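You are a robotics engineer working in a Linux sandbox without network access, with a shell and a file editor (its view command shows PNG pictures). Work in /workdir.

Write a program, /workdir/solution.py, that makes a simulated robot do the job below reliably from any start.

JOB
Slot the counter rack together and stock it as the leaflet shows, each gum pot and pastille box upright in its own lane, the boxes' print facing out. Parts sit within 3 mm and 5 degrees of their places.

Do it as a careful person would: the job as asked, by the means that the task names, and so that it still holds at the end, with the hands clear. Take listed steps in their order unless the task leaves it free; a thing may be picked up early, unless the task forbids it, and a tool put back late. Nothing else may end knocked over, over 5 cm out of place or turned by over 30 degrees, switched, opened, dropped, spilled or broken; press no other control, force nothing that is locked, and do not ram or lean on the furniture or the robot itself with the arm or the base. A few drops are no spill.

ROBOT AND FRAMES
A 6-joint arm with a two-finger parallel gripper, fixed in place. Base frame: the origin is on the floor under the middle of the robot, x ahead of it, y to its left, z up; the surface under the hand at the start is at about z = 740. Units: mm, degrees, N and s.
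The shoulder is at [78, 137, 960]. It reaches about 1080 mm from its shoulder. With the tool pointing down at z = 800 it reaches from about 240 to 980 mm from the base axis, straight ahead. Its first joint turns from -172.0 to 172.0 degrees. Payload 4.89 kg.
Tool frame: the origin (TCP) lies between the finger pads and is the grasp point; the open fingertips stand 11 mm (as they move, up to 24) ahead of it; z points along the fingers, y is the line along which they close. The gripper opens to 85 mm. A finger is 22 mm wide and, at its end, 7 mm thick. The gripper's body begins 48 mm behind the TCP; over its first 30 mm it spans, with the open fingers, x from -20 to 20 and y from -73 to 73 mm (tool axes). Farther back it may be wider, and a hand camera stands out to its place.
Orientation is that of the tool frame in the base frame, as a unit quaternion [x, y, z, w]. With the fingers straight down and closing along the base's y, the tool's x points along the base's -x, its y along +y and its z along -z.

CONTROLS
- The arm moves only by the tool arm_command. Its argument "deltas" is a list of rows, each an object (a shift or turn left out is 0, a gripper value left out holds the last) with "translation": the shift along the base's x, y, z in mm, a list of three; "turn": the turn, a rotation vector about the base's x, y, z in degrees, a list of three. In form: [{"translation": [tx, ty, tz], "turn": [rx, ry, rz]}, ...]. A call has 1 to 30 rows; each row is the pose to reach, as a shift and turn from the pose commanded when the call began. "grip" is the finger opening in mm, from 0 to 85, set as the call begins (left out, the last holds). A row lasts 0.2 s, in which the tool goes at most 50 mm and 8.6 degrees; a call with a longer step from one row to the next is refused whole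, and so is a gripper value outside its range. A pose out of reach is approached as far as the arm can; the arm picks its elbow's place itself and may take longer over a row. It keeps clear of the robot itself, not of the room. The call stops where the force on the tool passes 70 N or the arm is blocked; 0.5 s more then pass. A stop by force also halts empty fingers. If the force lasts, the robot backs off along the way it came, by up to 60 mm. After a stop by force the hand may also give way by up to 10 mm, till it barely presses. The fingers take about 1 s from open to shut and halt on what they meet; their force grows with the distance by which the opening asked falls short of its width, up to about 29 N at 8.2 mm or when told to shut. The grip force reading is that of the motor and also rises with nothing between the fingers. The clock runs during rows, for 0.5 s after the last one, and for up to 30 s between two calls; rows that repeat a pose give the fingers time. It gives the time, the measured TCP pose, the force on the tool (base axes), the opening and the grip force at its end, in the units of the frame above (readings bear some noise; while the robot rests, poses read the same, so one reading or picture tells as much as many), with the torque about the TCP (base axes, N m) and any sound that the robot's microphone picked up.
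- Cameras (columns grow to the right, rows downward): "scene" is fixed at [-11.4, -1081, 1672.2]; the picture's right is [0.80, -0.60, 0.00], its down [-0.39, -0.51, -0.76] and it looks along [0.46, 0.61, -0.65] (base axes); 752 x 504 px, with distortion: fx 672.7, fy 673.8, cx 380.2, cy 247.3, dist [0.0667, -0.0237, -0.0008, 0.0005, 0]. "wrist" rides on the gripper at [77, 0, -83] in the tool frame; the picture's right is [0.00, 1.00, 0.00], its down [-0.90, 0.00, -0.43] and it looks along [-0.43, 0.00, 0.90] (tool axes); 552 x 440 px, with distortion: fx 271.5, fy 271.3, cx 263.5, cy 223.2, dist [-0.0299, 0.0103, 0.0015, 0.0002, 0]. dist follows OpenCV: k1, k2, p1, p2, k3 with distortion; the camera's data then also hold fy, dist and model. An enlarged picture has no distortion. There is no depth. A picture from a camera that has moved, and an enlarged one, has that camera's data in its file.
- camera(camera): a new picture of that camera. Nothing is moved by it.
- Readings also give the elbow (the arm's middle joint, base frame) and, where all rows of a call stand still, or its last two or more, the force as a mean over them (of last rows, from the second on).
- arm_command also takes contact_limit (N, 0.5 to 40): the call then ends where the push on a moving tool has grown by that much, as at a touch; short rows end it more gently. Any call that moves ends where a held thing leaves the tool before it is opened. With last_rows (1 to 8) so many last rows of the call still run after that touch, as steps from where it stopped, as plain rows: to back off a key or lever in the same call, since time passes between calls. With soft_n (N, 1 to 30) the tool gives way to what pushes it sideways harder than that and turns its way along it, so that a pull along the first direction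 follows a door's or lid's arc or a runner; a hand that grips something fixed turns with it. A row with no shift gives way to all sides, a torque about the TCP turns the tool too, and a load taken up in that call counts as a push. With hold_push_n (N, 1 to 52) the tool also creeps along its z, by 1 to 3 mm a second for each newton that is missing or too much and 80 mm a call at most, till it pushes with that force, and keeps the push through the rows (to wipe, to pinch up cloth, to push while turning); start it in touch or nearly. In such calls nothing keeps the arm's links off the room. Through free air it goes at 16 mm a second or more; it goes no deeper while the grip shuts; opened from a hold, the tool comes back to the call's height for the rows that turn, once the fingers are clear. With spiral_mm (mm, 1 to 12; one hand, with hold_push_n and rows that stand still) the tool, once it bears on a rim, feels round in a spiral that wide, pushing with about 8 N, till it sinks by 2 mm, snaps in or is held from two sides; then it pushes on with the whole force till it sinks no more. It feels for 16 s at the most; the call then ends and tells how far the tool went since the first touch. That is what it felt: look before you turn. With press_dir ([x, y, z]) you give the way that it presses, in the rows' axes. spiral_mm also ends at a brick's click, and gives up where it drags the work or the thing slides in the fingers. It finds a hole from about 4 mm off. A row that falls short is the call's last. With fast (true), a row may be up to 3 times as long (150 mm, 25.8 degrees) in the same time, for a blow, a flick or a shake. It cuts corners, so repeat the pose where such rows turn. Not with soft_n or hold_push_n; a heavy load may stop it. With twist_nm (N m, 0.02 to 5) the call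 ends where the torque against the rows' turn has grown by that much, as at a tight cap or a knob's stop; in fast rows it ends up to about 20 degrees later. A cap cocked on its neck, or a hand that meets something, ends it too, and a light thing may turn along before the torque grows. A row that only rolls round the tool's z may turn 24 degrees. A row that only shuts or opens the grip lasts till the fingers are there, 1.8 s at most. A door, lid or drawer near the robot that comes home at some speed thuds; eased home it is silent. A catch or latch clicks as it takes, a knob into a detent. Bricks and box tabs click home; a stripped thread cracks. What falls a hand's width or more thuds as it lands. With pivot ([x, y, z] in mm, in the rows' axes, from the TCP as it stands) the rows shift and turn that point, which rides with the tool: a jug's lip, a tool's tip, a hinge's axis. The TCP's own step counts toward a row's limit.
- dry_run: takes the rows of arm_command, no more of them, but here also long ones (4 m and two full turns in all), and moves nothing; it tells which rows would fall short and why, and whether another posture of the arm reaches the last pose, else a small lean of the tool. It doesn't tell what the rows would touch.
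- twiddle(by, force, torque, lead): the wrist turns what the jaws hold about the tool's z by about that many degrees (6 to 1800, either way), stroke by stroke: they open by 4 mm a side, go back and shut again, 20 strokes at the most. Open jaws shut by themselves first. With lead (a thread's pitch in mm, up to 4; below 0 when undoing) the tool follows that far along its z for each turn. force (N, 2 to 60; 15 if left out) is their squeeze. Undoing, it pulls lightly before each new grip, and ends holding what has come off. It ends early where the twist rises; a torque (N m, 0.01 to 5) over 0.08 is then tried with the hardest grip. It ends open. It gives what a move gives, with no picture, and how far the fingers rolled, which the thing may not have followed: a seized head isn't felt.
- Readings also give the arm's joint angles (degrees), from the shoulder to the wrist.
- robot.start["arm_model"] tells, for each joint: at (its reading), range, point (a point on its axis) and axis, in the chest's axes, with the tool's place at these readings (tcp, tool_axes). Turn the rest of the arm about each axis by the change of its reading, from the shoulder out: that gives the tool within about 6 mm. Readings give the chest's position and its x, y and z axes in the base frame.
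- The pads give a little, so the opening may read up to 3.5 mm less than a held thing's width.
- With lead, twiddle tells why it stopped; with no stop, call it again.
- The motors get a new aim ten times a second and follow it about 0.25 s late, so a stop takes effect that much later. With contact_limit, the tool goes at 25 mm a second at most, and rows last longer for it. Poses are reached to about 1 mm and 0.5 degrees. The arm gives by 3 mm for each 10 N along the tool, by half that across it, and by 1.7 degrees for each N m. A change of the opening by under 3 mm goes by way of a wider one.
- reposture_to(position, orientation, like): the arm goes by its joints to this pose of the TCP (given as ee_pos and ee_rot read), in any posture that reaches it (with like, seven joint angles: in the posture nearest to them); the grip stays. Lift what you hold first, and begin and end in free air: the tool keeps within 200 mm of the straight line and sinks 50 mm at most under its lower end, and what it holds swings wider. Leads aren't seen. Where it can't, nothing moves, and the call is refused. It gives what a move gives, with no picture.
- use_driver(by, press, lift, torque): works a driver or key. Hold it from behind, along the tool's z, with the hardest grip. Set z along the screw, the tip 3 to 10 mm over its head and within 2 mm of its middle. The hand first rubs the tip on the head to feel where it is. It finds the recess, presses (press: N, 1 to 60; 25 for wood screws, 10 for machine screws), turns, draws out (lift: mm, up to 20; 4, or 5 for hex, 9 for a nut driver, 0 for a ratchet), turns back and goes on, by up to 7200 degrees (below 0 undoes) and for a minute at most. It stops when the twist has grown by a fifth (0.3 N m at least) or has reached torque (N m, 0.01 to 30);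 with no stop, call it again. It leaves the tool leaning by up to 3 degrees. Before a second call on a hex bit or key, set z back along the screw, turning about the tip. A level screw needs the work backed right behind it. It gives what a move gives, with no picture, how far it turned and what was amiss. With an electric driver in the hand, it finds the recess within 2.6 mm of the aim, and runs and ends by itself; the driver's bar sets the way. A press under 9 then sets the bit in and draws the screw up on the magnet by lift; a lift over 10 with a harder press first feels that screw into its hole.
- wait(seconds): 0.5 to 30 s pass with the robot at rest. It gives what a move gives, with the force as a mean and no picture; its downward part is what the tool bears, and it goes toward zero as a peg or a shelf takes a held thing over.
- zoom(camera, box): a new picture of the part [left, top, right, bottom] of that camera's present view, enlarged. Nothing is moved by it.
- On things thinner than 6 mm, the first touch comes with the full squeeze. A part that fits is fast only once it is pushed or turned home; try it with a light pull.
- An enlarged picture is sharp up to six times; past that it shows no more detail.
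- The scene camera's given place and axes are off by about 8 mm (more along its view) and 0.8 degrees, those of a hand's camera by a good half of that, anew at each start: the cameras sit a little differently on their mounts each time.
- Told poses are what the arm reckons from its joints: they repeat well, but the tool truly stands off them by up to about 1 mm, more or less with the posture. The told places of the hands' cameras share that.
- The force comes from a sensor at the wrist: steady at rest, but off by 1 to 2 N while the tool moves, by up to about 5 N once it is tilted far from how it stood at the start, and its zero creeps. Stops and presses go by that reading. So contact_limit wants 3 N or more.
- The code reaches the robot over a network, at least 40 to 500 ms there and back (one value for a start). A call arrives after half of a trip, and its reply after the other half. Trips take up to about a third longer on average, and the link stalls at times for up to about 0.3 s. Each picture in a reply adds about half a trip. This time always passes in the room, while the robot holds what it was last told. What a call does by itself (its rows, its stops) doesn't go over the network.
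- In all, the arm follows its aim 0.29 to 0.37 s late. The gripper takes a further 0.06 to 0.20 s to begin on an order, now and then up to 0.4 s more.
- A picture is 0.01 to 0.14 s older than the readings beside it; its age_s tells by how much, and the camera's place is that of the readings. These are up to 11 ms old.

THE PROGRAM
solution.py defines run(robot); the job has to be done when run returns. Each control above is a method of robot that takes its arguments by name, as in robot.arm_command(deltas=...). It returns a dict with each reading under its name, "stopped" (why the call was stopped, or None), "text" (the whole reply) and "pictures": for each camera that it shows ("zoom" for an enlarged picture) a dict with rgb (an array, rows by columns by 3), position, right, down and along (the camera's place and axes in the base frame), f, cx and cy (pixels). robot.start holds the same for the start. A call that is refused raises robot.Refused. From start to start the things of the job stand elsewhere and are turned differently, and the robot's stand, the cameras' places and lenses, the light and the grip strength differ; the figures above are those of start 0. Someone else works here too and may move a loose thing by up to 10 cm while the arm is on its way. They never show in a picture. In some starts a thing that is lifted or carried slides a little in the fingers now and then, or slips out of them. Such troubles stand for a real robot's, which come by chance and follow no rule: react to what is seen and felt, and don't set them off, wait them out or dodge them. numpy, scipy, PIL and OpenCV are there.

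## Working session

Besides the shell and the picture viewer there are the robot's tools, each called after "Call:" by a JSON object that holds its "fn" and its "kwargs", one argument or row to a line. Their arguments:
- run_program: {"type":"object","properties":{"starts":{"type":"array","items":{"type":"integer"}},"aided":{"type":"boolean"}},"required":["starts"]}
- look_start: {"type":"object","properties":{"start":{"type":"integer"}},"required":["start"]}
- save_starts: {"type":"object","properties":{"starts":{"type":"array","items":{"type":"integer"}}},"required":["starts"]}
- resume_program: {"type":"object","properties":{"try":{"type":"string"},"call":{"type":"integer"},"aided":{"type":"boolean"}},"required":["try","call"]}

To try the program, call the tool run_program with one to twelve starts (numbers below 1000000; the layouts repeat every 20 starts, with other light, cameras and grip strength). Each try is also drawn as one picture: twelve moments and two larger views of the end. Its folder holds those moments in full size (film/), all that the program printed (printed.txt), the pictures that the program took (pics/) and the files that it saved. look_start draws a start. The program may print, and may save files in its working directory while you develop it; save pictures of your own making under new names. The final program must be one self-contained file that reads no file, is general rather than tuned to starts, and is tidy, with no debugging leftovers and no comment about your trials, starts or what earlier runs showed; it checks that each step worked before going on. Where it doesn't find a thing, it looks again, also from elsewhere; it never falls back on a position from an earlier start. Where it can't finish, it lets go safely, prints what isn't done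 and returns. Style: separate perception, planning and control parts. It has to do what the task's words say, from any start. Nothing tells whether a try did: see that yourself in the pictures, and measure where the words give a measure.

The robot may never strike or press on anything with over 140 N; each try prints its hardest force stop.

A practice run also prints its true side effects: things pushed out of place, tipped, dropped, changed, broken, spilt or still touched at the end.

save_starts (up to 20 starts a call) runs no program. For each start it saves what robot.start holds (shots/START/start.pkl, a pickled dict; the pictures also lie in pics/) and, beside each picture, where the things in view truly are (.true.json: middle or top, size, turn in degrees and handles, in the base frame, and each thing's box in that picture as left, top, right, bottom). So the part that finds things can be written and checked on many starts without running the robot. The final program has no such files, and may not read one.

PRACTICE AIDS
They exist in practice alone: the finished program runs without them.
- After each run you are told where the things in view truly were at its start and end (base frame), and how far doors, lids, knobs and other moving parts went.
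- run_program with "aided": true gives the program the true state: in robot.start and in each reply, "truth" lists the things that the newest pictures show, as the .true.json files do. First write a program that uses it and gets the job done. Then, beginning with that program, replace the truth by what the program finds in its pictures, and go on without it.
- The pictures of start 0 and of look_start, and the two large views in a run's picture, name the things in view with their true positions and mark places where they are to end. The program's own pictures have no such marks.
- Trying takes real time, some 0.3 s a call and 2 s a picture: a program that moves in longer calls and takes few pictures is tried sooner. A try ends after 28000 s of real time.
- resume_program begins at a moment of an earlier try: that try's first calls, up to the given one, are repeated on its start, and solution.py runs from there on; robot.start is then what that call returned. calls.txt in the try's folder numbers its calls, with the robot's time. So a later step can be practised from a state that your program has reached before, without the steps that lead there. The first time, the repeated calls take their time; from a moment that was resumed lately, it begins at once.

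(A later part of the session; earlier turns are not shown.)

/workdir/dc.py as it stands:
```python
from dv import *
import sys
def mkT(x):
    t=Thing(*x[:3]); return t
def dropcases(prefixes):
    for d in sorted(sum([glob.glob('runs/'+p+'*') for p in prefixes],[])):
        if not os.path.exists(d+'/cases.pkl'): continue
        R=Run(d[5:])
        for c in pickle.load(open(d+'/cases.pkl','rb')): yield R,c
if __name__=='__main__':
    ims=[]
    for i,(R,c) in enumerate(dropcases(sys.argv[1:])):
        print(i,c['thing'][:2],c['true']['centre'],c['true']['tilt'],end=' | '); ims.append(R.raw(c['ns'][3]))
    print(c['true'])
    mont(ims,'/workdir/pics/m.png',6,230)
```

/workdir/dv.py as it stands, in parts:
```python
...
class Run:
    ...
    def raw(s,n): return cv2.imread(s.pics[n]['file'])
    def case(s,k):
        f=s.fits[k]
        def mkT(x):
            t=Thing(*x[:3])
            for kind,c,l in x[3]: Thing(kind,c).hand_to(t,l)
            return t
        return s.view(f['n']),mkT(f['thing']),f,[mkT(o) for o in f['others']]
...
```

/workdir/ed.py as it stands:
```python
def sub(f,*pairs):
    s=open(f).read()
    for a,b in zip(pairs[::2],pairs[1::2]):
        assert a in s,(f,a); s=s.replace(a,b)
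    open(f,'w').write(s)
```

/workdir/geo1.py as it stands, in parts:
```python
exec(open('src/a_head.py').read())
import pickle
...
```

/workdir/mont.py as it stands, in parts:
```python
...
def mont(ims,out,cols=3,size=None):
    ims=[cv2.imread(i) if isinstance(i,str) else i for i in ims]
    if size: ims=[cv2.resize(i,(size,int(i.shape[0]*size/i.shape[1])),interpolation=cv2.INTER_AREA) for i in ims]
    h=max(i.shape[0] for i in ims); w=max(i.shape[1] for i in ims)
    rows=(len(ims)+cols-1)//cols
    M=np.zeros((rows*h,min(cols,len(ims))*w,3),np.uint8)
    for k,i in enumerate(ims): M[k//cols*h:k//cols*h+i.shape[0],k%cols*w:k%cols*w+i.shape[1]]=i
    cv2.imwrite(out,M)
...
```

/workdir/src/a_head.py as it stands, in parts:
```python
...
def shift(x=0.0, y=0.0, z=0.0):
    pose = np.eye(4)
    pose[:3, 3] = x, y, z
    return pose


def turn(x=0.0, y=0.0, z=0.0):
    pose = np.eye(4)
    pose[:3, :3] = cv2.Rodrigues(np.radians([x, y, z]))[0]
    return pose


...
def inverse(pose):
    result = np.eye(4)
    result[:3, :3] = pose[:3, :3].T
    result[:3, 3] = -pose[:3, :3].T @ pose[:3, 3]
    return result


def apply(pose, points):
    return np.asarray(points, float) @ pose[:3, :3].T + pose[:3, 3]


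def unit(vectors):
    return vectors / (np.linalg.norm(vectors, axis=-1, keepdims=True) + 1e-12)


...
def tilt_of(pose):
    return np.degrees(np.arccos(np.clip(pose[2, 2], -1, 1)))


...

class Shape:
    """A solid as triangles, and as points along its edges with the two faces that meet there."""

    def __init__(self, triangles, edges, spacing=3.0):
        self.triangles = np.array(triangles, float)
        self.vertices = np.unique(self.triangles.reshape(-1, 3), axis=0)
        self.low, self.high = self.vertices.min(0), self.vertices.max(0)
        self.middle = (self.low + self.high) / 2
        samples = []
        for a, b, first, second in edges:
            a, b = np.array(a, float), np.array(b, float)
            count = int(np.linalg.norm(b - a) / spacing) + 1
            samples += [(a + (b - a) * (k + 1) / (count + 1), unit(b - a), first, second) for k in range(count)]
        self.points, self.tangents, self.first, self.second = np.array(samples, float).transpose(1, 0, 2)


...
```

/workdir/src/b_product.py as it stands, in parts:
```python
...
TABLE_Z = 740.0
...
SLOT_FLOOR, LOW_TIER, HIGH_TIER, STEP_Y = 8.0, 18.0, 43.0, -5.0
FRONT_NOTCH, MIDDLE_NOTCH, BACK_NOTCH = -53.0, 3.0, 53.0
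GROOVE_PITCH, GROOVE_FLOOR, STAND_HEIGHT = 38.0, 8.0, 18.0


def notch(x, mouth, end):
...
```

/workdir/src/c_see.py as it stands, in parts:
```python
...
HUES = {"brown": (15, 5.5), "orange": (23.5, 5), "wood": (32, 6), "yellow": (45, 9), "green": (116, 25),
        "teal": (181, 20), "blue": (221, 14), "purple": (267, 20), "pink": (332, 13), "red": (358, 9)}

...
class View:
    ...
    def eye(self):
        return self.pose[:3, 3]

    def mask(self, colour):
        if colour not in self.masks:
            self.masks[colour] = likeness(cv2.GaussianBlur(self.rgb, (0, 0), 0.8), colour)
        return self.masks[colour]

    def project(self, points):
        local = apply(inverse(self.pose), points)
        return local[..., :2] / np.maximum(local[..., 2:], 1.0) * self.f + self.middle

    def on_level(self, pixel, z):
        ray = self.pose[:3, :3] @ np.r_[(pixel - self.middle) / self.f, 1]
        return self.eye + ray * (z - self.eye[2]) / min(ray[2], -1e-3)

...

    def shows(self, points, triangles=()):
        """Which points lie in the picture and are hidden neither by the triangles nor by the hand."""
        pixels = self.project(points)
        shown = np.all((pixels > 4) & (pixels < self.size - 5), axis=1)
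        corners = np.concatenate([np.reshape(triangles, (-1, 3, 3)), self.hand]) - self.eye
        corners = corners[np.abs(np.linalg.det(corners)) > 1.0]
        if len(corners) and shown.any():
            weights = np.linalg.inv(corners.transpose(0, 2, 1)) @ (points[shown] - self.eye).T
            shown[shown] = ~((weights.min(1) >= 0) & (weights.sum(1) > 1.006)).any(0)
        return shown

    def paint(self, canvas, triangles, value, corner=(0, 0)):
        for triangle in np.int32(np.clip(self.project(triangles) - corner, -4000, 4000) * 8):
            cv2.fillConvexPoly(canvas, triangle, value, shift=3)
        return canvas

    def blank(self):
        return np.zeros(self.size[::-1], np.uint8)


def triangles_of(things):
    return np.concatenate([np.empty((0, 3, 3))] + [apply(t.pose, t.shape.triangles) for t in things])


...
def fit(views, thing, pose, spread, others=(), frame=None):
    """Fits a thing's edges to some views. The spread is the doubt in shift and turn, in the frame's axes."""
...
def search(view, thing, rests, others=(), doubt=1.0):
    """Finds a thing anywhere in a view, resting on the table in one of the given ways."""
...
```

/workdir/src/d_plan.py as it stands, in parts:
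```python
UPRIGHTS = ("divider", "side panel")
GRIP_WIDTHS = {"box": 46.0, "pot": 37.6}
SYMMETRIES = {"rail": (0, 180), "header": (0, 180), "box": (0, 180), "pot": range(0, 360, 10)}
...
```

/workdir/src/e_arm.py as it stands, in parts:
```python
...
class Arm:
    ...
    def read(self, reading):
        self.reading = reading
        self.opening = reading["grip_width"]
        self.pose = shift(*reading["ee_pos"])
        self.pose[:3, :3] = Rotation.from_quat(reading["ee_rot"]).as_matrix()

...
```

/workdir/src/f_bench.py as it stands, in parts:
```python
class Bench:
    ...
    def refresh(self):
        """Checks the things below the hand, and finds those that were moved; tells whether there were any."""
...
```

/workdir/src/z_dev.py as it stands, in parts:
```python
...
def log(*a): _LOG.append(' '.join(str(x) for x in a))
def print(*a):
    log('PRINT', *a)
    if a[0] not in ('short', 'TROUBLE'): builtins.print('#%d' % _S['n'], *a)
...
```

View /workdir/pics/m.png

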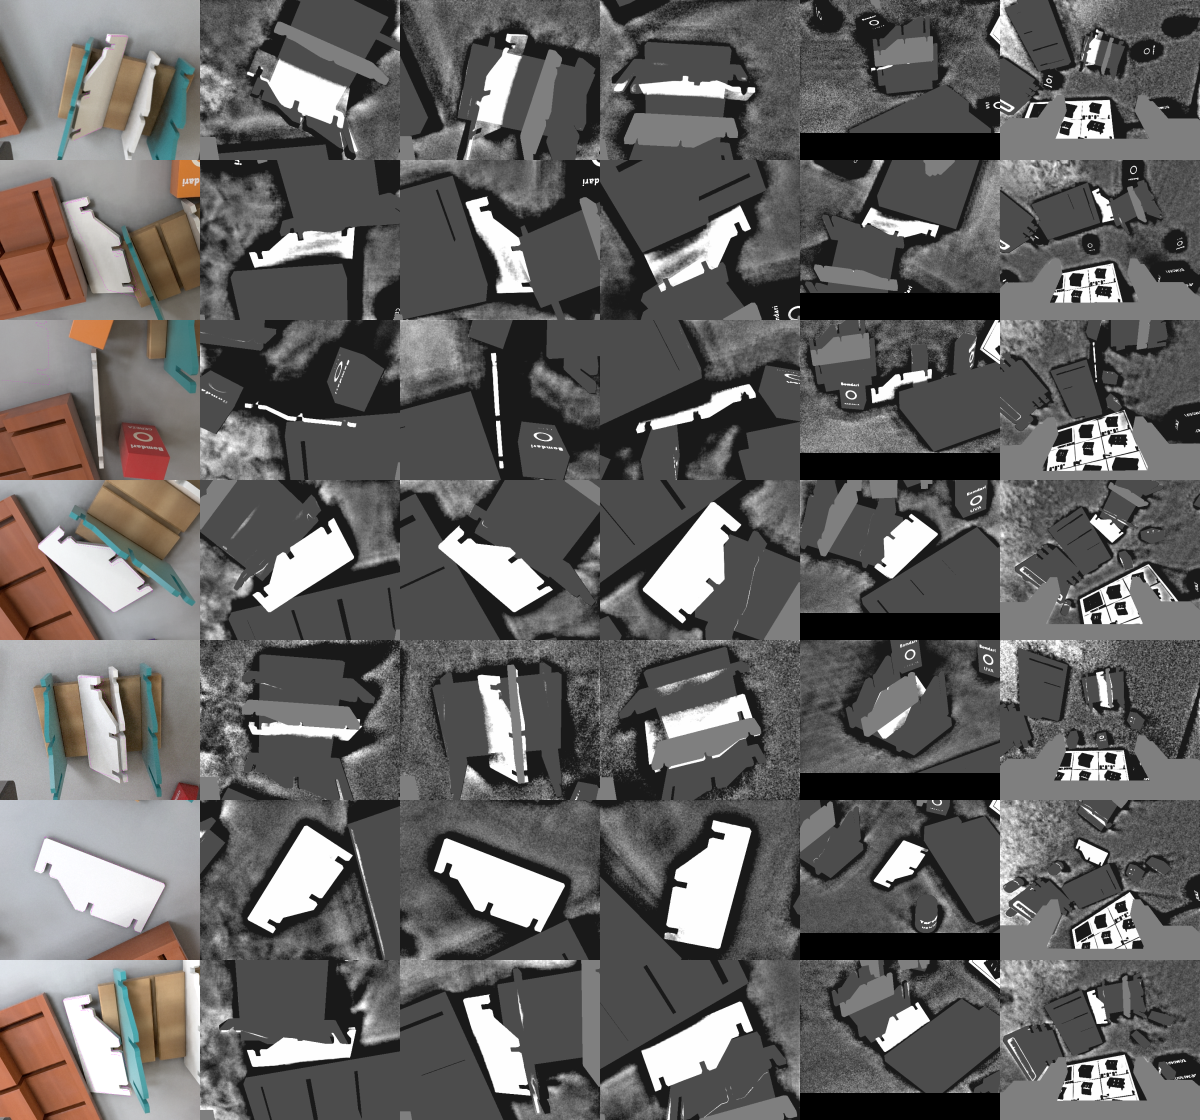

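```bash
cd /workdir && cat > src/c_tumble.py <<'E'


def whiteness(view, scale, backed):
    """How well pixels match white plastic: pale, and brighter than the table or in front of a coloured thing."""
    pale = np.clip(view.mask("white") * 4, 0, 1)
    level = np.log(cv2.GaussianBlur(view.rgb.mean(2), (0, 0), 0.8) + 0.05)
    around = cv2.GaussianBlur(level * pale, (0, 0), 10 * scale) / (cv2.GaussianBlur(pale, (0, 0), 10 * scale) + 1e-3)
    table = np.median(np.r_[level[pale > 0.5], 0])
    return pale * np.clip(0.15 + (level - around) / 0.15 + np.maximum(level - table - 0.12, 0) / 0.3 + backed, 0, 1)


def evidence(view, thing, others):
    """For each pixel, how much it speaks for (positive) or against (negative) the thing being seen there."""
    def square(mm):
        return np.ones((2 * int(mm * scale) + 3,) * 2)

    scale = view.scale(view.on_level(view.size / 2, TABLE_Z + 20))
    twins = view.paint(view.blank(), np.r_[view.hand, triangles_of(t for t in others if t.colour == thing.colour)], 1)
    if thing.colour == "white":
        alike = whiteness(view, scale, cv2.erode(view.paint(view.blank(), triangles_of(others), 1), square(1.5)))
    else:
        print_size = square(16 if thing.kind == "header" else 4)
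        alike = cv2.morphologyEx(np.minimum(2 * view.mask(thing.colour), 1), cv2.MORPH_CLOSE, print_size)
    return np.float32((1.8 * alike - 0.8) * (1 - cv2.dilate(twins, square(1))))


def looseness(shape):
    """The shifts and turns along a shape's axes that move its far corners by a millimetre."""
    return np.r_[1, 1, 1, np.degrees(1 / np.linalg.norm((shape.high - shape.middle) * (1 - np.eye(3)), axis=1))]


def silhouette_poses(views, thing, others):
    """Poses near a thing's rough place, turned any way, at which it covers the most evidence in all the views.

    Many guesses climb on ever sharper pictures, and the worst of them are dropped after each round.
    """
    shape, random, count = thing.shape, np.random.default_rng(0), 1500
    hull = ConvexHull(shape.vertices - shape.middle)
    corners = hull.points[hull.vertices]
    images = [evidence(view, thing, others) for view in views]
    depths = [view.depths(triangles_of(others)) for view in views]

    def judged(turns, centres):
        lowest = (turns[:, 2] @ corners.T).min(1)
        centres = np.c_[np.clip(centres, thing.centre - 70, thing.centre + 70)[:, :2],
                        np.clip(centres[:, 2] + lowest, TABLE_Z, TABLE_Z + 110) - lowest]
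        placed, merits = points @ turns.transpose(0, 2, 1) + centres[:, None], 0.0
        for view, image, depth in zip(views, blurred, depths):
            columns, rows = np.int32(np.clip(view.project(placed) + 0.5, 0, view.size - 1)).transpose(2, 0, 1)
            facing = np.abs((unit(view.eye - centres)[:, None] @ turns)[:, 0] @ normals.T)
            in_front = (placed - view.eye) @ view.pose[:3, 2] < depth[rows, columns] + 4
            merits = merits + (np.where(in_front, image[rows, columns], -0.1) * facing).sum(1)
        return turns, centres, merits

    turns = Rotation.random(count, random).as_matrix()
    turns[::3] = [turn(z=yaw)[:3, :3] for yaw in random.uniform(0, 360, count // 3)]
    centres = thing.centre + random.normal(0, 18, (count, 3))
    for blur in (9.0, 5.0, 3.0, 1.5):
        points, normals = scatter(hull.points[hull.simplices], 60 * count // len(turns))
        sizes = [0.5 * blur * view.scale(thing.centre) for view in views]
        blurred = [cv2.GaussianBlur(cv2.dilate(image, np.ones((2 * int(size / 2) + 1,) * 2)), (0, 0), size)
                   for image, size in zip(images, sizes)]
        turns, centres, merits = judged(turns, centres)
        for _ in range(25):
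            steps = random.normal(0, blur, (len(turns), 6)) * random.uniform(0.1, 1, (len(turns), 1)) * looseness(shape)
            tried = judged(turns @ Rotation.from_rotvec(2 * steps[:, 3:], degrees=True).as_matrix(), centres + steps[:, :3])
            better = tried[2] > merits
            turns[better], centres[better], merits[better] = (values[better] for values in tried)
        best = np.argsort(-merits)[:len(turns) // 3]
        turns, centres = turns[best], centres[best]
    poses = []
    for rotation, centre in zip(turns, centres):
        pose = shift(*centre)
        pose[:3, :3] = rotation
        if all(cKDTree(apply(other, corners)).query(apply(pose, corners))[0].max() > 6 for other in poses):
            poses.append(pose)
    return [pose @ shift(*-shape.middle) for pose in poses[:3]]


def tumbled_fit(views, scene, thing, others):
    """Fits a part that may lie any way near its rough place, from hand camera views and a scene view."""
    middle = shift(*thing.shape.middle)

    def fitted(pose, doubt):
        return fit(views, thing, pose, doubt * looseness(thing.shape), others, pose @ middle)

    flips = [middle @ turn(*axis) @ inverse(middle) for axis in np.r_[[(0, 0, 0)], 180 * np.eye(3)]]
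    fits = [fitted(pose @ flip, 2) for pose in silhouette_poses(views + [scene], thing, others)
            for flip in flips[:4 if thing.kind in UPRIGHTS else 2]]
    fits = [fitted(fitted(f.pose, 1.5).pose, 1) for f in sorted(fits, key=lambda f: -f.edges)[:3]]
    return max(fits, key=lambda f: f.edges + f.cover / 3)
E
python3 - <<'E'
from ed import sub
sub('src/a_head.py','''class Shape:
''','''def scatter(triangles, count):
    """Points spread evenly over triangles, and the normals there."""
    normals = np.cross(triangles[:, 1] - triangles[:, 0], triangles[:, 2] - triangles[:, 0])
    areas = np.linalg.norm(normals, axis=1).cumsum()
    chosen = np.searchsorted(areas, (np.arange(count) + 0.5) / count * areas[-1])
    weights = np.random.default_rng(0).dirichlet([1, 1, 1], count)
    return (triangles[chosen] * weights[:, :, None]).sum(1), unit(normals[chosen])


class Shape:
''')
sub('src/c_see.py','''    def blank(self):
''','''    def depths(self, triangles):
        """For each pixel, roughly how far ahead the nearest of the triangles lies."""
        points = scatter(triangles, 200000)[0]
        points = points[self.frames(points)]
        depths = np.full(self.size[::-1], 1e4, np.float32)
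        np.minimum.at(depths, tuple(np.int32(self.project(points) + 0.5).T[::-1]), (points - self.eye) @ self.pose[:3, 2])
        return np.where(self.paint(self.blank(), triangles, 1), cv2.morphologyEx(depths, cv2.MORPH_OPEN, np.ones((11, 11))), 1e4)

    def blank(self):
''','''    def shows(self, points, triangles=()):
''','''    def frames(self, points):
        """Which points lie in the picture."""
        pixels = self.project(points)
        return np.all((pixels > 4) & (pixels < self.size - 5), axis=1)

    def shows(self, points, triangles=()):
''','''        pixels = self.project(points)
        shown = np.all((pixels > 4) & (pixels < self.size - 5), axis=1)
''','''        shown = self.frames(points)
''')
sub('src/d_plan.py','''UPRIGHTS = ("divider", "side panel")
''','')
sub('src/b_product.py','''GROOVE_PITCH, GROOVE_FLOOR, STAND_HEIGHT = 38.0, 8.0, 18.0
''','''GROOVE_PITCH, GROOVE_FLOOR, STAND_HEIGHT = 38.0, 8.0, 18.0
UPRIGHTS, CROSSPIECES, STOCK = ("divider", "side panel"), ("rail", "header"), ("box", "pot")
''')
E
cat > t11.py <<'E'
from dc import *
from multiprocessing import Pool
C=list(dropcases(['020','021']))
def one(i):
    R,c=C[i]
    t=mkT(c['thing']); o=[mkT(x) for x in c['others']]; vs=[R.view(n) for n in c['ns'][2:]]
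    t.pose=shift(*(np.r_[c['true']['centre'][:2],760]+(8,-8,0)-t.shape.middle)); t0=time.process_time()
    f=tumbled_fit(vs[:3],vs[3],t,o); p=f.pose
    return f.pose,' '.join(map(str,[i,t.kind,'%.0fs'%(time.process_time()-t0),(apply(p,t.shape.middle)-c['true']['centre']).round(1).tolist(),c['true']['tilt'],round(tilt_of(p)),'e%.2f c%.2f'%(f.edges,f.cover)]))
if __name__=='__main__':
    I=[int(a) for a in sys.argv[1:]] or [i for i in range(len(C)) if i!=3]
    with Pool(2) as p: out=p.map(one,I,1)
    print('\n'.join(o[1] for o in out))
    if not sys.argv[1:]: pickle.dump(dict(zip(I,[o[0] for o in out])),open('t11.pkl','wb'))
E
OMP_NUM_THREADS=1 python3 t11.py
```

```text
0 box 5s [-0.1, 0.3, 0.7] 90 90 e0.93 c0.89
1 pot 5s [-0.9, -0.8, 0.9] 90 88 e0.69 c0.93
2 box 4s [-0.1, 0.0, 0.7] 90 90 e0.96 c0.90
4 box 4s [-0.3, -0.8, 0.7] 90 90 e0.81 c0.92
5 pot 4s [1.0, -0.3, 1.2] 0 2 e0.84 c0.88
6 divider 6s [-0.8, -0.7, 0.3] 41 41 e0.79 c0.96
7 rail 6s [-0.4, -0.6, 0.3] 0 0 e0.91 c0.87
8 box 4s [0.9, -0.5, 0.5] 90 90 e0.91 c0.82
9 pot 5s [0.6, -0.6, 1.6] 90 90 e0.55 c0.91
10 box 4s [0.4, -0.9, 0.6] 90 90 e0.97 c0.93
11 box 4s [-0.0, -0.2, 0.3] 90 90 e1.00 c0.90
12 pot 4s [0.1, -1.1, 1.9] 0 2 e0.80 c0.82
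13 divider 7s [-0.4, 2.1, 2.0] 68 43 e0.47 c0.91
14 rail 7s [0.2, -0.3, 0.5] 104 102 e0.88 c0.78
15 divider 6s [-1.7, -0.5, 0.5] 0 0 e0.86 c0.56
16 rail 5s [-1.5, -0.1, 1.1] 90 90 e0.82 c0.83
17 side panel 6s [-0.9, -0.5, 0.4] 64 64 e0.74 c0.95
18 header 6s [-0.9, 0.1, 0.7] 77 77 e0.90 c0.69
19 divider 6s [0.3, 0.5, -0.1] 78 79 e0.92 c0.95
20 rail 5s [0.2, 0.3, 0.4] 0 0 e0.87 c0.71
21 side panel 8s [-0.1, 0.6, 0.1] 92 92 e0.85 c0.98
22 header 5s [77.2, 7.4, 55.0] 0 68 e0.06 c0.30
23 divider 7s [1.3, 1.0, -0.7] 41 41 e0.91 c0.98
24 rail 6s [0.7, 0.4, -0.9] 0 0 e0.92 c0.82
25 side panel 5s [0.6, -0.4, -0.3] 0 0 e0.79 c0.85
26 header 7s [1.3, -0.2, -0.9] 102 102 e0.85 c0.78
27 divider 9s [0.3, -0.4, 1.0] 90 90 e0.94 c0.99
28 rail 7s [0.5, 0.1, 0.8] 90 91 e0.80 c0.83
29 side panel 8s [0.9, 0.3, 0.4] 96 96 e0.81 c0.98
30 header 7s [0.7, 0.1, -0.1] 5 6 e0.67 c0.23
31 divider 6s [-0.6, 0.4, 1.9] 61 49 e0.58 c0.99
32 rail 8s [0.0, 0.8, 0.5] 0 0 e0.92 c0.85
33 header 6s [-0.2, 0.3, 0.1] 103 103 e0.85 c0.75
```

```bash
cd /workdir && python3 - <<'E'
from ed import sub
sub('src/c_tumble.py','''    fits = [fitted(fitted(f.pose, 1.5).pose, 1) for f in sorted(fits, key=lambda f: -f.edges)[:3]]
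    return max(fits, key=lambda f: f.edges + f.cover / 3)
''','''    best = likeliest([fitted(f.pose, 1.5) for f in sorted(fits, key=lambda f: -f.edges)[:3]])
    for lean in (15, -15, 30, -30, 10, -10):
        if best.edges < 0.8:
            best = likeliest([best, fitted(fitted(best.pose @ middle @ turn(x=lean) @ inverse(middle), 2).pose, 1.5)])
    return fitted(best.pose, 0.7)
''','''    flips = [''','''    def likeliest(candidates):
        return max(candidates, key=lambda f: f.edges + f.cover / 3)

    flips = [''','''        print_size = square(16 if thing.kind == "header" else 4)
        alike = cv2.morphologyEx(np.minimum(2 * view.mask(thing.colour), 1), cv2.MORPH_CLOSE, print_size)
''','''        colour, print_size = ("glossy teal", 16) if thing.kind == "header" else (thing.colour, 4)
        alike = cv2.morphologyEx(np.minimum(2 * view.mask(colour), 1), cv2.MORPH_CLOSE, square(print_size))
''')
sub('src/c_see.py','''"teal": (181, 20), "blue": (221, 14), "purple": (267, 20), "pink": (332, 13), "red": (358, 9)}''','''"teal": (181, 20), "glossy teal": (145, 65), "blue": (221, 14), "purple": (267, 20), "pink": (332, 13),
        "red": (358, 9)}''')
E
OMP_NUM_THREADS=1 python3 t11.py 13 18 22 26 30 31 33
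cat > t12.py <<'E'
from dc import *
import re
def faces(view,t,pose):
    zs=np.arange(t.shape.high[2],0,-.5); out=[]
    if t.kind=='box':
        for s in (-1,1):
            P=np.array([[(x,s*15.8,z) for x in np.arange(-22,22,.5)] for z in zs]); n=pose[:3,1]*s
            if n@unit(view.eye-pose[:3,3])>.15: out.append(P)
    else:
        e=apply(inverse(pose),view.eye); a0=np.arctan2(e[1],e[0])
        out.append(np.array([[(20*np.cos(a),20*np.sin(a),z) for a in a0+np.arange(-1.1,1.1,.025)] for z in zs]))
    return [cv2.resize(np.uint8(np.clip(cv2.remap(view.rgb,np.float32(view.project(apply(pose,P))),None,1)[...,::-1]*130,0,255)),(88,160)) for P in out]
ims=[]
for d in sorted(glob.glob('runs/01[79]*')):
    R=Run(d[5:]); L=open(d+'/log.txt').read()
    for name in ('red box','blue pot'):
        m=re.search(r'>> take '+name+r'.*?= refresh.*?fit(\d+) follow '+name,L,re.S)
        if m:
            v,t,f,o=R.case(int(m[1])); ims+=faces(v,t,f['result'])
P=pickle.load(open('t11.pkl','rb'))
for i,(R,c) in enumerate(dropcases(['020'])):
    t=mkT(c['thing'])
    if t.kind in STOCK and i in P:
        for n in c['ns'][2:]: ims+=faces(R.view(n),t,P[i])
ims+=[ims[0]*0]*(-len(ims)%15)
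cv2.imwrite('pics/m.png',np.vstack([np.hstack(ims[k:k+15]) for k in range(0,len(ims),15)]))
E
python3 t12.py
```

```text
13 divider 10s [0.0, -0.6, 0.3] 68 68 e0.75 c0.87
18 header 6s [-0.9, 0.1, 0.7] 77 77 e0.90 c0.69
22 header 11s [-16.9, -16.4, 28.2] 0 156 e0.17 c0.19
26 header 8s [1.3, -0.2, -0.9] 102 102 e0.85 c0.78
30 header 11s [0.8, 0.1, -0.1] 5 6 e0.77 c0.24
31 divider 7s [-0.2, 0.6, 0.3] 61 62 e0.92 c0.96
33 header 7s [-0.2, 0.3, 0.1] 103 103 e0.85 c0.75
```

View /workdir/pics/m.png

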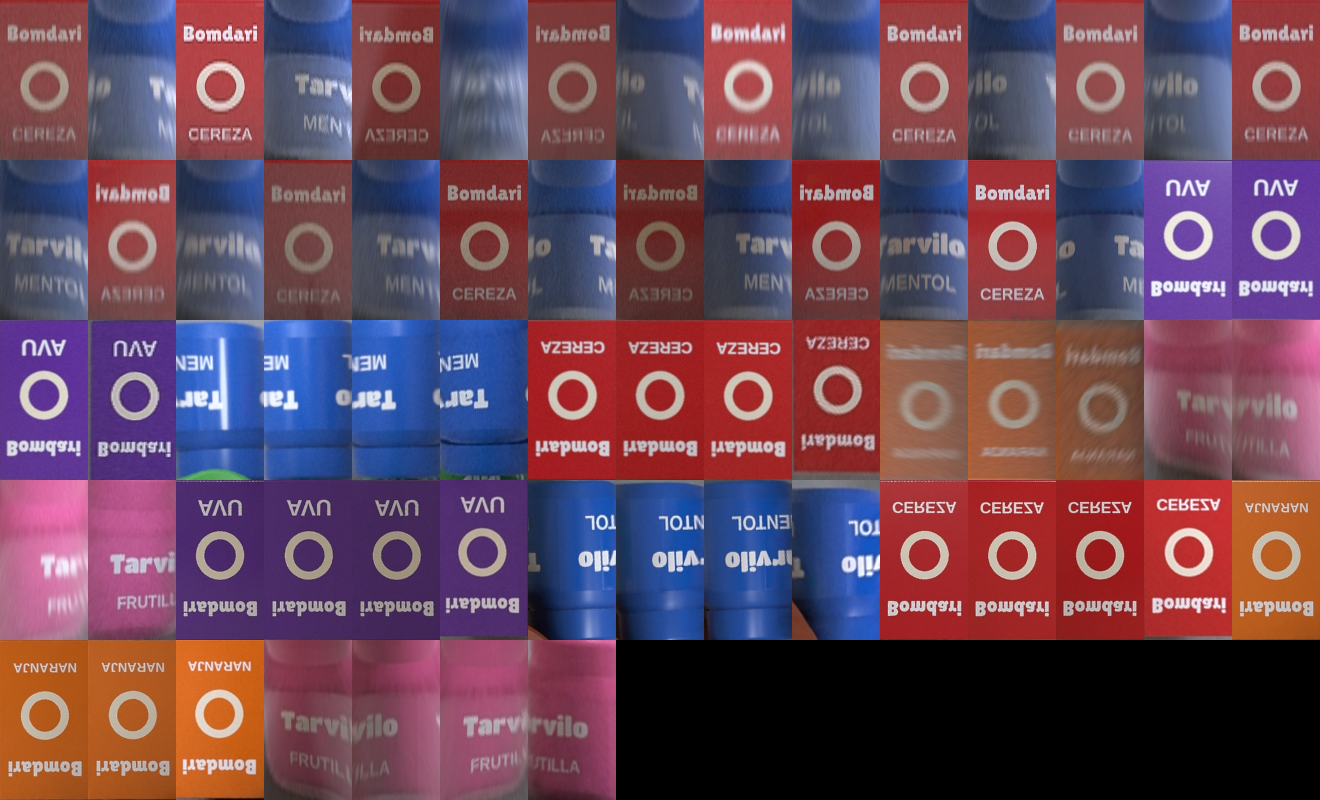

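```bash
cd /workdir && python3 - <<'E'
from ed import sub
sub('src/c_tumble.py','''def tumbled_fit(''','''def print_agreement(views, thing, pose, others):
    """Positive where the print on a box or pot shows that a pose has it the right way up, else negative."""
    def printed(heights):
        return sum((low < heights) & (heights < high) for low, high in PRINT_BANDS[thing.kind])

    points, normals = scatter(thing.shape.triangles, 8000)
    hiding = np.r_[triangles_of(t for t in others if np.linalg.norm(t.centre - pose[:3, 3]) < 200),
                   apply(pose, thing.shape.triangles)]
    signs = printed(points[:, 2]) - printed(2 * thing.shape.middle[2] - points[:, 2])
    agreement = 0.0
    for view in views:
        sight = unit(apply(inverse(pose), view.eye) - points)
        used = (signs != 0) & (np.abs(normals[:, 2]) < 0.5) & (np.abs((normals * sight).sum(1)) > 0.15)
        used[used] = view.shows(apply(pose, points[used]), hiding)
        if used.any():
            left, right = (cv2.remap(view.rgb.min(2), np.float32(view.project(apply(pose, p[used])))[None], None, cv2.INTER_LINEAR)
                           for p in (points + side * np.cross(normals, (0, 0, 1)) for side in (-1, 1)))
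            ink = np.abs(left - right)[0]
            agreement += (ink - ink.mean()) @ signs[used]
    return agreement


def tumbled_fit(''','''    return fitted(best.pose, 0.7)
''','''    upside_down = thing.kind in STOCK and print_agreement(views + [scene], thing, best.pose, others) < 0
    return fitted(best.pose @ flips[1] if upside_down else best.pose, 0.8)
''','''flips[:4 if thing.kind in UPRIGHTS else 2]''','''flips[:4 if thing.kind in UPRIGHTS else 2 if thing.kind in CROSSPIECES else 1]''','''        if best.edges < 0.8:''','''        if best.edges < 0.8 and thing.kind != "pot":''')
sub('src/b_product.py','''("box", "pot")
''','''("box", "pot")
PRINT_BANDS = {"box": ((10, 16), (24, 49), (59, 67)), "pot": ((11, 18), (26, 36))}
''')
E
cat > t13.py <<'E'
from dc import *
P=pickle.load(open('t11.pkl','rb'))
for i,(R,c) in enumerate(dropcases(['020','021'])):
    t=mkT(c['thing']); o=[mkT(x) for x in c['others']]
    if t.kind in STOCK and i in P:
        vs=[R.view(n) for n in c['ns'][2:]]; t0=time.time(); print(i,t.kind,[round(float(print_agreement([v],t,P[i],o)),1) for v in vs],round(time.time()-t0,1))
    if i==22:
        vs=[R.view(n) for n in c['ns'][2:]]; t.pose=shift(*c['true']['centre'])
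        mont([R.raw(n) for n in c['ns'][2:]]+[cv2.cvtColor(np.uint8(evidence(v,t,o)*127+127),cv2.COLOR_GRAY2BGR) for v in vs],'pics/m.png',4,280)
E
python3 t13.py;  OMP_NUM_THREADS=1 python3 t11.py 1 5 9 12
```

```text
0 box [-57.9, -61.1, -67.6, -45.1] 0.2
1 pot [-42.5, 0.7, 3.7, -1.7] 0.3
2 box [-63.0, -58.4, -48.9, -87.1] 0.2
4 box [10.2, 10.5, -0.7, 19.7] 0.1
5 pot [11.8, 28.5, 34.6, 61.9] 0.2
8 box [-41.6, -37.1, -33.2, -80.6] 0.1
9 pot [-0.7, -25.3, -18.1, 43.6] 0.2
10 box [-71.3, -58.6, -72.9, -123.2] 0.2
11 box [-57.3, -52.0, -60.2, -96.9] 0.2
12 pot [21.8, 16.7, 45.2, 31.9] 0.2
1 pot 4s [0.1, -0.2, 1.1] 90 90 e0.63 c0.92
5 pot 4s [1.0, -0.3, 1.2] 0 2 e0.85 c0.88
9 pot 3s [-0.8, -0.1, 2.3] 90 89 e0.53 c0.88
12 pot 4s [0.0, -1.1, 1.5] 0 1 e0.79 c0.83
```

View /workdir/pics/m.png

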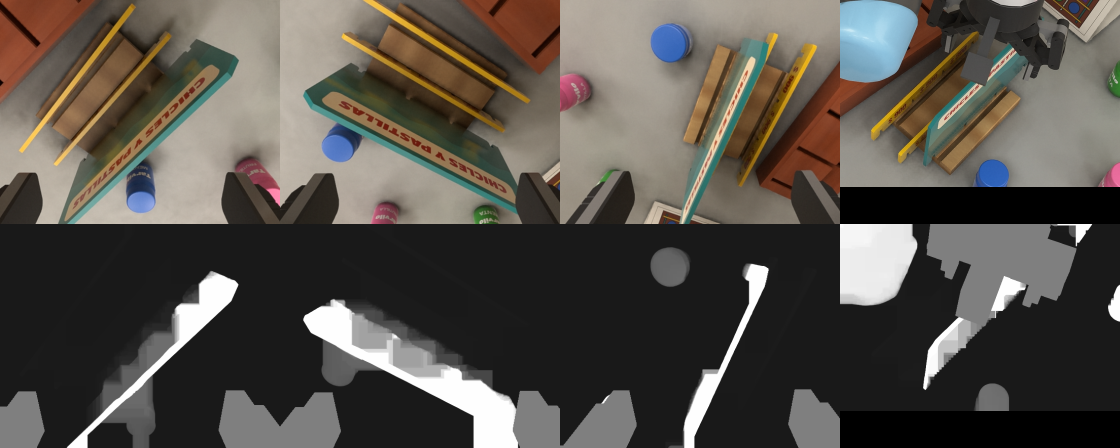

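```bash
cd /workdir && python3 - <<'E'
from ed import sub
s=open('src/c_tumble.py').read()
a=s.index('        if used.any():'); b=s.index('    return agreement')
s=s[:a]+'''        if used.any():
            level = np.log(view.rgb.min(2) + 0.3)
            around = cv2.remap(level, np.float32(view.project(apply(pose, squares[used]))), None, cv2.INTER_LINEAR)
            ink = np.abs(around @ (1, -1, -1, 1))
            agreement += (ink - ink.mean()) @ signs[used]
'''+s[b:]
open('src/c_tumble.py','w').write(s)
sub('src/c_tumble.py','''    hiding = np.r_[triangles_of(t for t in others if np.linalg.norm(t.centre - pose[:3, 3]) < 200),
                   apply(pose, thing.shape.triangles)]
''','''    squares = np.stack([points + np.cross(normals, (0, 0, a)) + (0, 0, b) for a in (-1, 1) for b in (-1.5, 1.5)], 1)
    hiding = np.r_[triangles_of(others), apply(pose, thing.shape.triangles)]
''','scatter(thing.shape.triangles, 8000)','scatter(thing.shape.triangles, 16000)',
'def silhouette_poses(views, thing, others):','def silhouette_poses(views, thing, others, upright):',
'''rough place, turned any way, at which''','''rough place, upright or turned any way, at which''','it covers the most evidence in all the views.','it covers the most evidence.',
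'np.random.default_rng(0), 1500','np.random.default_rng(0), 400 if upright else 1300',
'''    turns = Rotation.random(count, random).as_matrix()
    turns[::3] = [turn(z=yaw)[:3, :3] for yaw in random.uniform(0, 360, count // 3)]
''','''    free = np.array([not upright, not upright, True])
    turns = Rotation.from_quat(random.normal(size=(count, 4)) * np.r_[free, 1]).as_matrix()
''','2 * steps[:, 3:], degrees','2 * steps[:, 3:] * free, degrees','''for pose in poses[:3]]''','''for pose in poses[:1 if upright else 3]]''',
'''    fits = [fitted(pose @ flip, 2) for pose in silhouette_poses(views + [scene], thing, others)
''','''    fits = [fitted(pose @ flip, 2) for upright in (True, False)
            for pose in silhouette_poses(views + [scene], thing, others, upright)
''')
sub('src/c_see.py','(145, 65)','(135, 62)')
E
python3 t13.py; cp t11.pkl t11a.pkl; OMP_NUM_THREADS=1 python3 t11.py | awk '{printf "%s | ", $0}' | sed 's/, / /g'
```

```text
0 box [-84.9, -93.7, -96.3, -73.2] 0.9
1 pot [-8.3, 16.3, 17.0, 14.0] 0.7
2 box [-106.2, -94.8, -88.7, -141.2] 0.6
4 box [13.2, 11.0, 1.4, 37.1] 0.6
5 pot [26.8, 38.0, 28.8, 88.7] 0.4
8 box [-105.5, -91.8, -94.2, -140.2] 0.6
9 pot [-14.4, -40.7, -49.4, 59.0] 0.8
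10 box [-170.5, -160.1, -173.1, -192.1] 0.6
11 box [-107.7, -109.0, -121.5, -139.9] 0.5
12 pot [54.6, 37.2, 78.4, 87.5] 0.5
0 box 6s [-0.1 0.3 0.7] 90 90 e0.93 c0.84 | 1 pot 5s [-0.8 -1.0 0.7] 90 89 e0.61 c0.94 | 2 box 4s [-0.1 0.0 0.7] 90 90 e0.96 c0.86 | 4 box 4s [-0.3 -0.8 0.7] 90 90 e0.81 c0.92 | 5 pot 4s [1.0 -0.2 1.2] 0 2 e0.83 c0.85 | 6 divider 7s [-0.8 -0.7 0.3] 41 41 e0.79 c0.96 | 7 rail 5s [-0.4 -0.6 0.3] 0 0 e0.90 c0.87 | 8 box 4s [0.9 -0.5 0.5] 90 90 e0.91 c0.82 | 9 pot 5s [-0.4 -0.1 1.6] 90 89 e0.54 c0.91 | 10 box 4s [0.4 -0.9 0.6] 90 90 e0.97 c0.87 | 11 box 4s [-0.0 -0.2 0.3] 90 90 e1.00 c0.88 | 12 pot 4s [0.3 -1.0 1.9] 0 2 e0.81 c0.83 | 13 divider 8s [0.0 -0.6 0.3] 68 68 e0.75 c0.87 | 14 rail 5s [0.2 -0.3 0.5] 104 102 e0.88 c0.78 | 15 divider 8s [-1.7 -0.5 0.5] 0 0 e0.86 c0.56 | 16 rail 6s [-1.5 -0.1 1.1] 90 90 e0.82 c0.82 | 17 side panel 9s [-0.9 -0.5 0.4] 64 64 e0.74 c0.95 | 18 header 6s [-0.9 0.1 0.7] 77 77 e0.90 c0.69 | 19 divider 7s [0.3 0.5 -0.1] 78 79 e0.92 c0.95 | 20 rail 6s [0.2 0.3 0.4] 0 0 e0.87 c0.71 | 21 side panel 7s [-0.1 0.6 0.1] 92 92 e0.85 c0.98 | 22 header 8s [0.9 -2.2 32.0] 0 5 e0.22 c0.14 | 23 divider 6s [1.3 1.0 -0.7] 41 41 e0.91 c0.98 | 24 rail 6s [0.7 0.4 -0.9] 0 0 e0.92 c0.82 | 25 side panel 9s [0.6 -0.4 -0.3] 0 0 e0.79 c0.85 | 26 header 6s [1.3 -0.2 -0.9] 102 102 e0.85 c0.78 | 27 divider 7s [0.3 -0.4 1.0] 90 90 e0.94 c0.99 | 28 rail 9s [0.5 0.1 0.8] 90 91 e0.80 c0.83 | 29 side panel 8s [0.9 0.3 0.4] 96 96 e0.81 c0.98 | 30 header 8s [0.8 0.1 -0.1] 5 6 e0.77 c0.24 | 31 divider 6s [-0.2 0.6 0.3] 61 62 e0.92 c0.96 | 32 rail 5s [0.0 0.8 0.5] 0 0 e0.92 c0.85 | 33 header 6s [-0.2 0.3 0.1] 103 103 e0.85 c0.75 | 
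```

```bash
cd /workdir && python3 - <<'E'
from ed import sub
s=open('src/c_tumble.py').read()
a=s.index('def print_agreement'); b=s.index('def tumbled_fit')
s=s[:a]+'''def print_agreement(views, thing, pose, others):
    """Positive where the print on a box or pot shows that a pose has it the right way up, else negative."""
    shape, agreement = thing.shape, 0.0
    heights = np.linspace(8, 2 * shape.middle[2] - 8, 60)
    printed = sum((low < heights) & (heights < high) for low, high in PRINT_BANDS[thing.kind])
    foot = shape.points[:, 2] == shape.low[2]
    for view in views:
        facing = (shape.first * unit(apply(inverse(pose), view.eye) - shape.points)).sum(1) > 0.2
        for point in shape.points[foot & facing]:
            line = apply(pose, point * (1, 1, 0) + heights[:, None] * (0, 0, 1))
            shown = view.shows(line, triangles_of(others))
            if shown.mean() > 0.6:
                ink = view.rgb[tuple(np.int32(view.project(line[shown]) + 0.5).T[::-1])].min(1)
                ink = np.maximum(ink - np.median(ink), 0)
                agreement += (ink - ink.mean()) @ (printed - printed[::-1])[shown]
    return agreement


'''+s[b:]
open('src/c_tumble.py','w').write(s)
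sub('src/b_product.py','"pot": ((11, 18), (26, 36))','"pot": ((8, 30),)')
E
sed -i 's/t11.pkl/t11a.pkl/' t13.py; python3 t13.py
```

```text
0 box [-72.9, -81.7, -82.0, -46.9] 0.4
1 pot [-60.0, -44.2, -47.5, -37.7] 0.3
2 box [-86.2, -75.3, -61.3, -94.0] 0.3
4 box [1.0, 34.0, 0.5, 38.0] 0.3
5 pot [1.9, 16.8, 22.2, 24.5] 0.2
8 box [-43.5, -55.6, -50.0, -76.4] 0.4
9 pot [-22.0, -30.3, -28.7, -36.1] 0.3
10 box [-78.1, -78.1, -83.4, -126.2] 0.4
11 box [-64.3, -68.5, -70.5, -107.2] 0.3
12 pot [5.7, 8.6, 19.4, 9.9] 0.2
```

```bash
cd /workdir && python3 - <<'E'
from ed import sub
s=open('src/c_tumble.py').read()
a=s.index('    fits = [fitted(pose @ flip, 2)'); b=s.index('    best = likeliest([fitted(f.pose')
s=s[:a]+'''    standing, *_ = silhouette_poses(views + [scene], thing, others, upright=True)
    fits = [fitted(shift(z=TABLE_Z + level - standing[2, 3]) @ standing, 2) for level in (0, SLOT_FLOOR, LOW_TIER, HIGH_TIER)]
    fits += [fitted(pose @ flip, 2) for pose in silhouette_poses(views + [scene], thing, others, upright=False)[:3]
             for flip in flips[:4 if thing.kind in UPRIGHTS else 2 if thing.kind in CROSSPIECES else 1]]
'''+s[b:]
open('src/c_tumble.py','w').write(s)
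sub('src/c_tumble.py','poses[:1 if upright else 3]','poses','.sum(1) > 0.2\n','.sum(1) > 0.15\n','''def looseness(''','''def glimpses(view, thing, others):
    """Places of the patches that might be a part lying any way, each with its share of the part's size."""
    sides = np.sort(thing.shape.high - thing.shape.low)
    patches = cv2.medianBlur(np.uint8(evidence(view, thing, others) > 0.7), 3)
    count, labels, boxes, middles = cv2.connectedComponentsWithStats(cv2.dilate(patches, np.ones((5, 5))))
    areas, found = np.bincount(labels.ravel(), patches.ravel(), count), []
    for area, box, middle in zip(areas[1:], boxes[1:], middles[1:]):
        place = view.on_level(middle, TABLE_Z + 25)
        scale = view.scale(place)
        share = area / scale ** 2 / (sides[1] * sides[2])
        if 0.06 < share < 3 and 0.25 < (box[2:4].max() - 4) / scale / sides[2] < 1.7:
            found.append((min(share, 0.5), place))
    return found


def looseness(''')
E
OMP_NUM_THREADS=1 python3 t11.py 22 30 5 7
cat > t14.py <<'E'
from dc import *
for i,(R,c) in enumerate(dropcases(['020','021'])):
    t=mkT(c['thing']); o=[mkT(x) for x in c['others']]; out=[]
    for n in c['ns'][:2]:
        g=[(s,np.hypot(*(p-c['true']['centre'])[:2]),np.hypot(*(p-c['was'])[:2])) for s,p in glimpses(R.view(n),t,o)]
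        g=sorted([x for x in g if x[2]<600],key=lambda x:x[2]-300*x[0])
        out.append(' '.join('%.2f/%d'%x[:2] for x in g[:3])+' n%d'%len(g))
    print(i,t.kind[:4],' | '.join(out))
E
python3 t14.py
```

```text
22 header 9s [0.1, 0.0, 0.3] 0 0 e0.49 c0.18
30 header 8s [0.8, 0.1, -0.1] 5 6 e0.77 c0.24
5 pot 4s [1.0, -0.2, 1.2] 0 2 e0.83 c0.86
7 rail 5s [-0.4, -0.6, 0.3] 0 0 e0.90 c0.87
0 box 0.50/2 0.08/211 n2 | 0.50/10 n1
1 pot 0.50/1 n1 | 0.50/6 n1
2 box 0.50/1 0.18/296 0.16/414 n5 | 0.50/9 0.07/295 0.08/425 n4
3 pot 0.50/126 0.10/426 n2 | 0.50/124 n1
4 box 0.50/3 0.46/529 0.07/561 n3 | 0.50/2 0.06/514 0.08/562 n5
5 pot 0.50/5 n1 | 0.50/10 n1
6 divi 0.42/6 0.27/434 0.22/537 n3 | 0.19/511 n1
7 rail 0.40/3 0.09/90 n2 | 0.33/3 n1
8 box 0.50/3 n1 | 0.50/3 n1
9 pot 0.50/2 n1 | 0.50/5 n1
10 box 0.50/3 0.09/234 0.09/288 n6 | 0.50/3 0.09/231 0.14/473 n4
11 box 0.50/0 n1 | 0.50/12 0.06/76 0.12/111 n8
12 pot 0.50/6 n1 | 0.50/12 n1
13 divi 0.50/2 0.12/487 n2 | 0.39/3 0.11/432 0.19/531 n5
14 rail 0.50/7 n1 | 0.50/2 0.29/171 n2
15 divi  n0 | 0.27/23 0.31/292 n2
16 rail 0.50/17 0.12/157 n2 | 0.50/30 n1
17 side 0.50/7 n1 | 0.11/11 n1
18 head 0.50/15 0.06/192 0.08/265 n3 | 0.50/12 0.09/252 n2
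19 divi 0.50/2 0.06/432 0.08/425 n4 | 0.50/6 0.28/308 n2
20 rail 0.41/6 0.16/82 n2 | 0.47/7 n1
21 side 0.50/9 0.06/532 n2 | 0.50/12 n1
22 head 0.06/20 0.08/230 0.07/324 n3 | 0.10/47 0.08/225 0.24/348 n3
23 divi 0.48/2 n1 | 0.07/46 0.24/496 n2
24 rail 0.38/10 n1 | 0.50/5 n1
25 side 0.09/2 n1 | 0.47/22 n1
26 head 0.50/13 0.09/247 n2 | 0.50/16 0.09/235 0.20/435 n3
27 divi 0.50/7 0.07/127 0.27/453 n3 | 0.50/14 0.29/325 0.07/481 n3
28 rail 0.50/9 n1 | 0.50/12 n1
29 side 0.50/16 0.07/565 n2 | 0.50/4 n1
30 head 0.17/67 0.08/337 n2 | 0.15/48 0.25/307 n2
31 divi 0.50/2 0.24/445 n2 | 0.50/3 0.27/327 0.13/501 n4
32 rail 0.36/12 0.09/166 n2 | 0.50/29 n1
33 head 0.50/16 0.06/345 0.10/296 n3 | 0.50/9 0.08/279 n2
```

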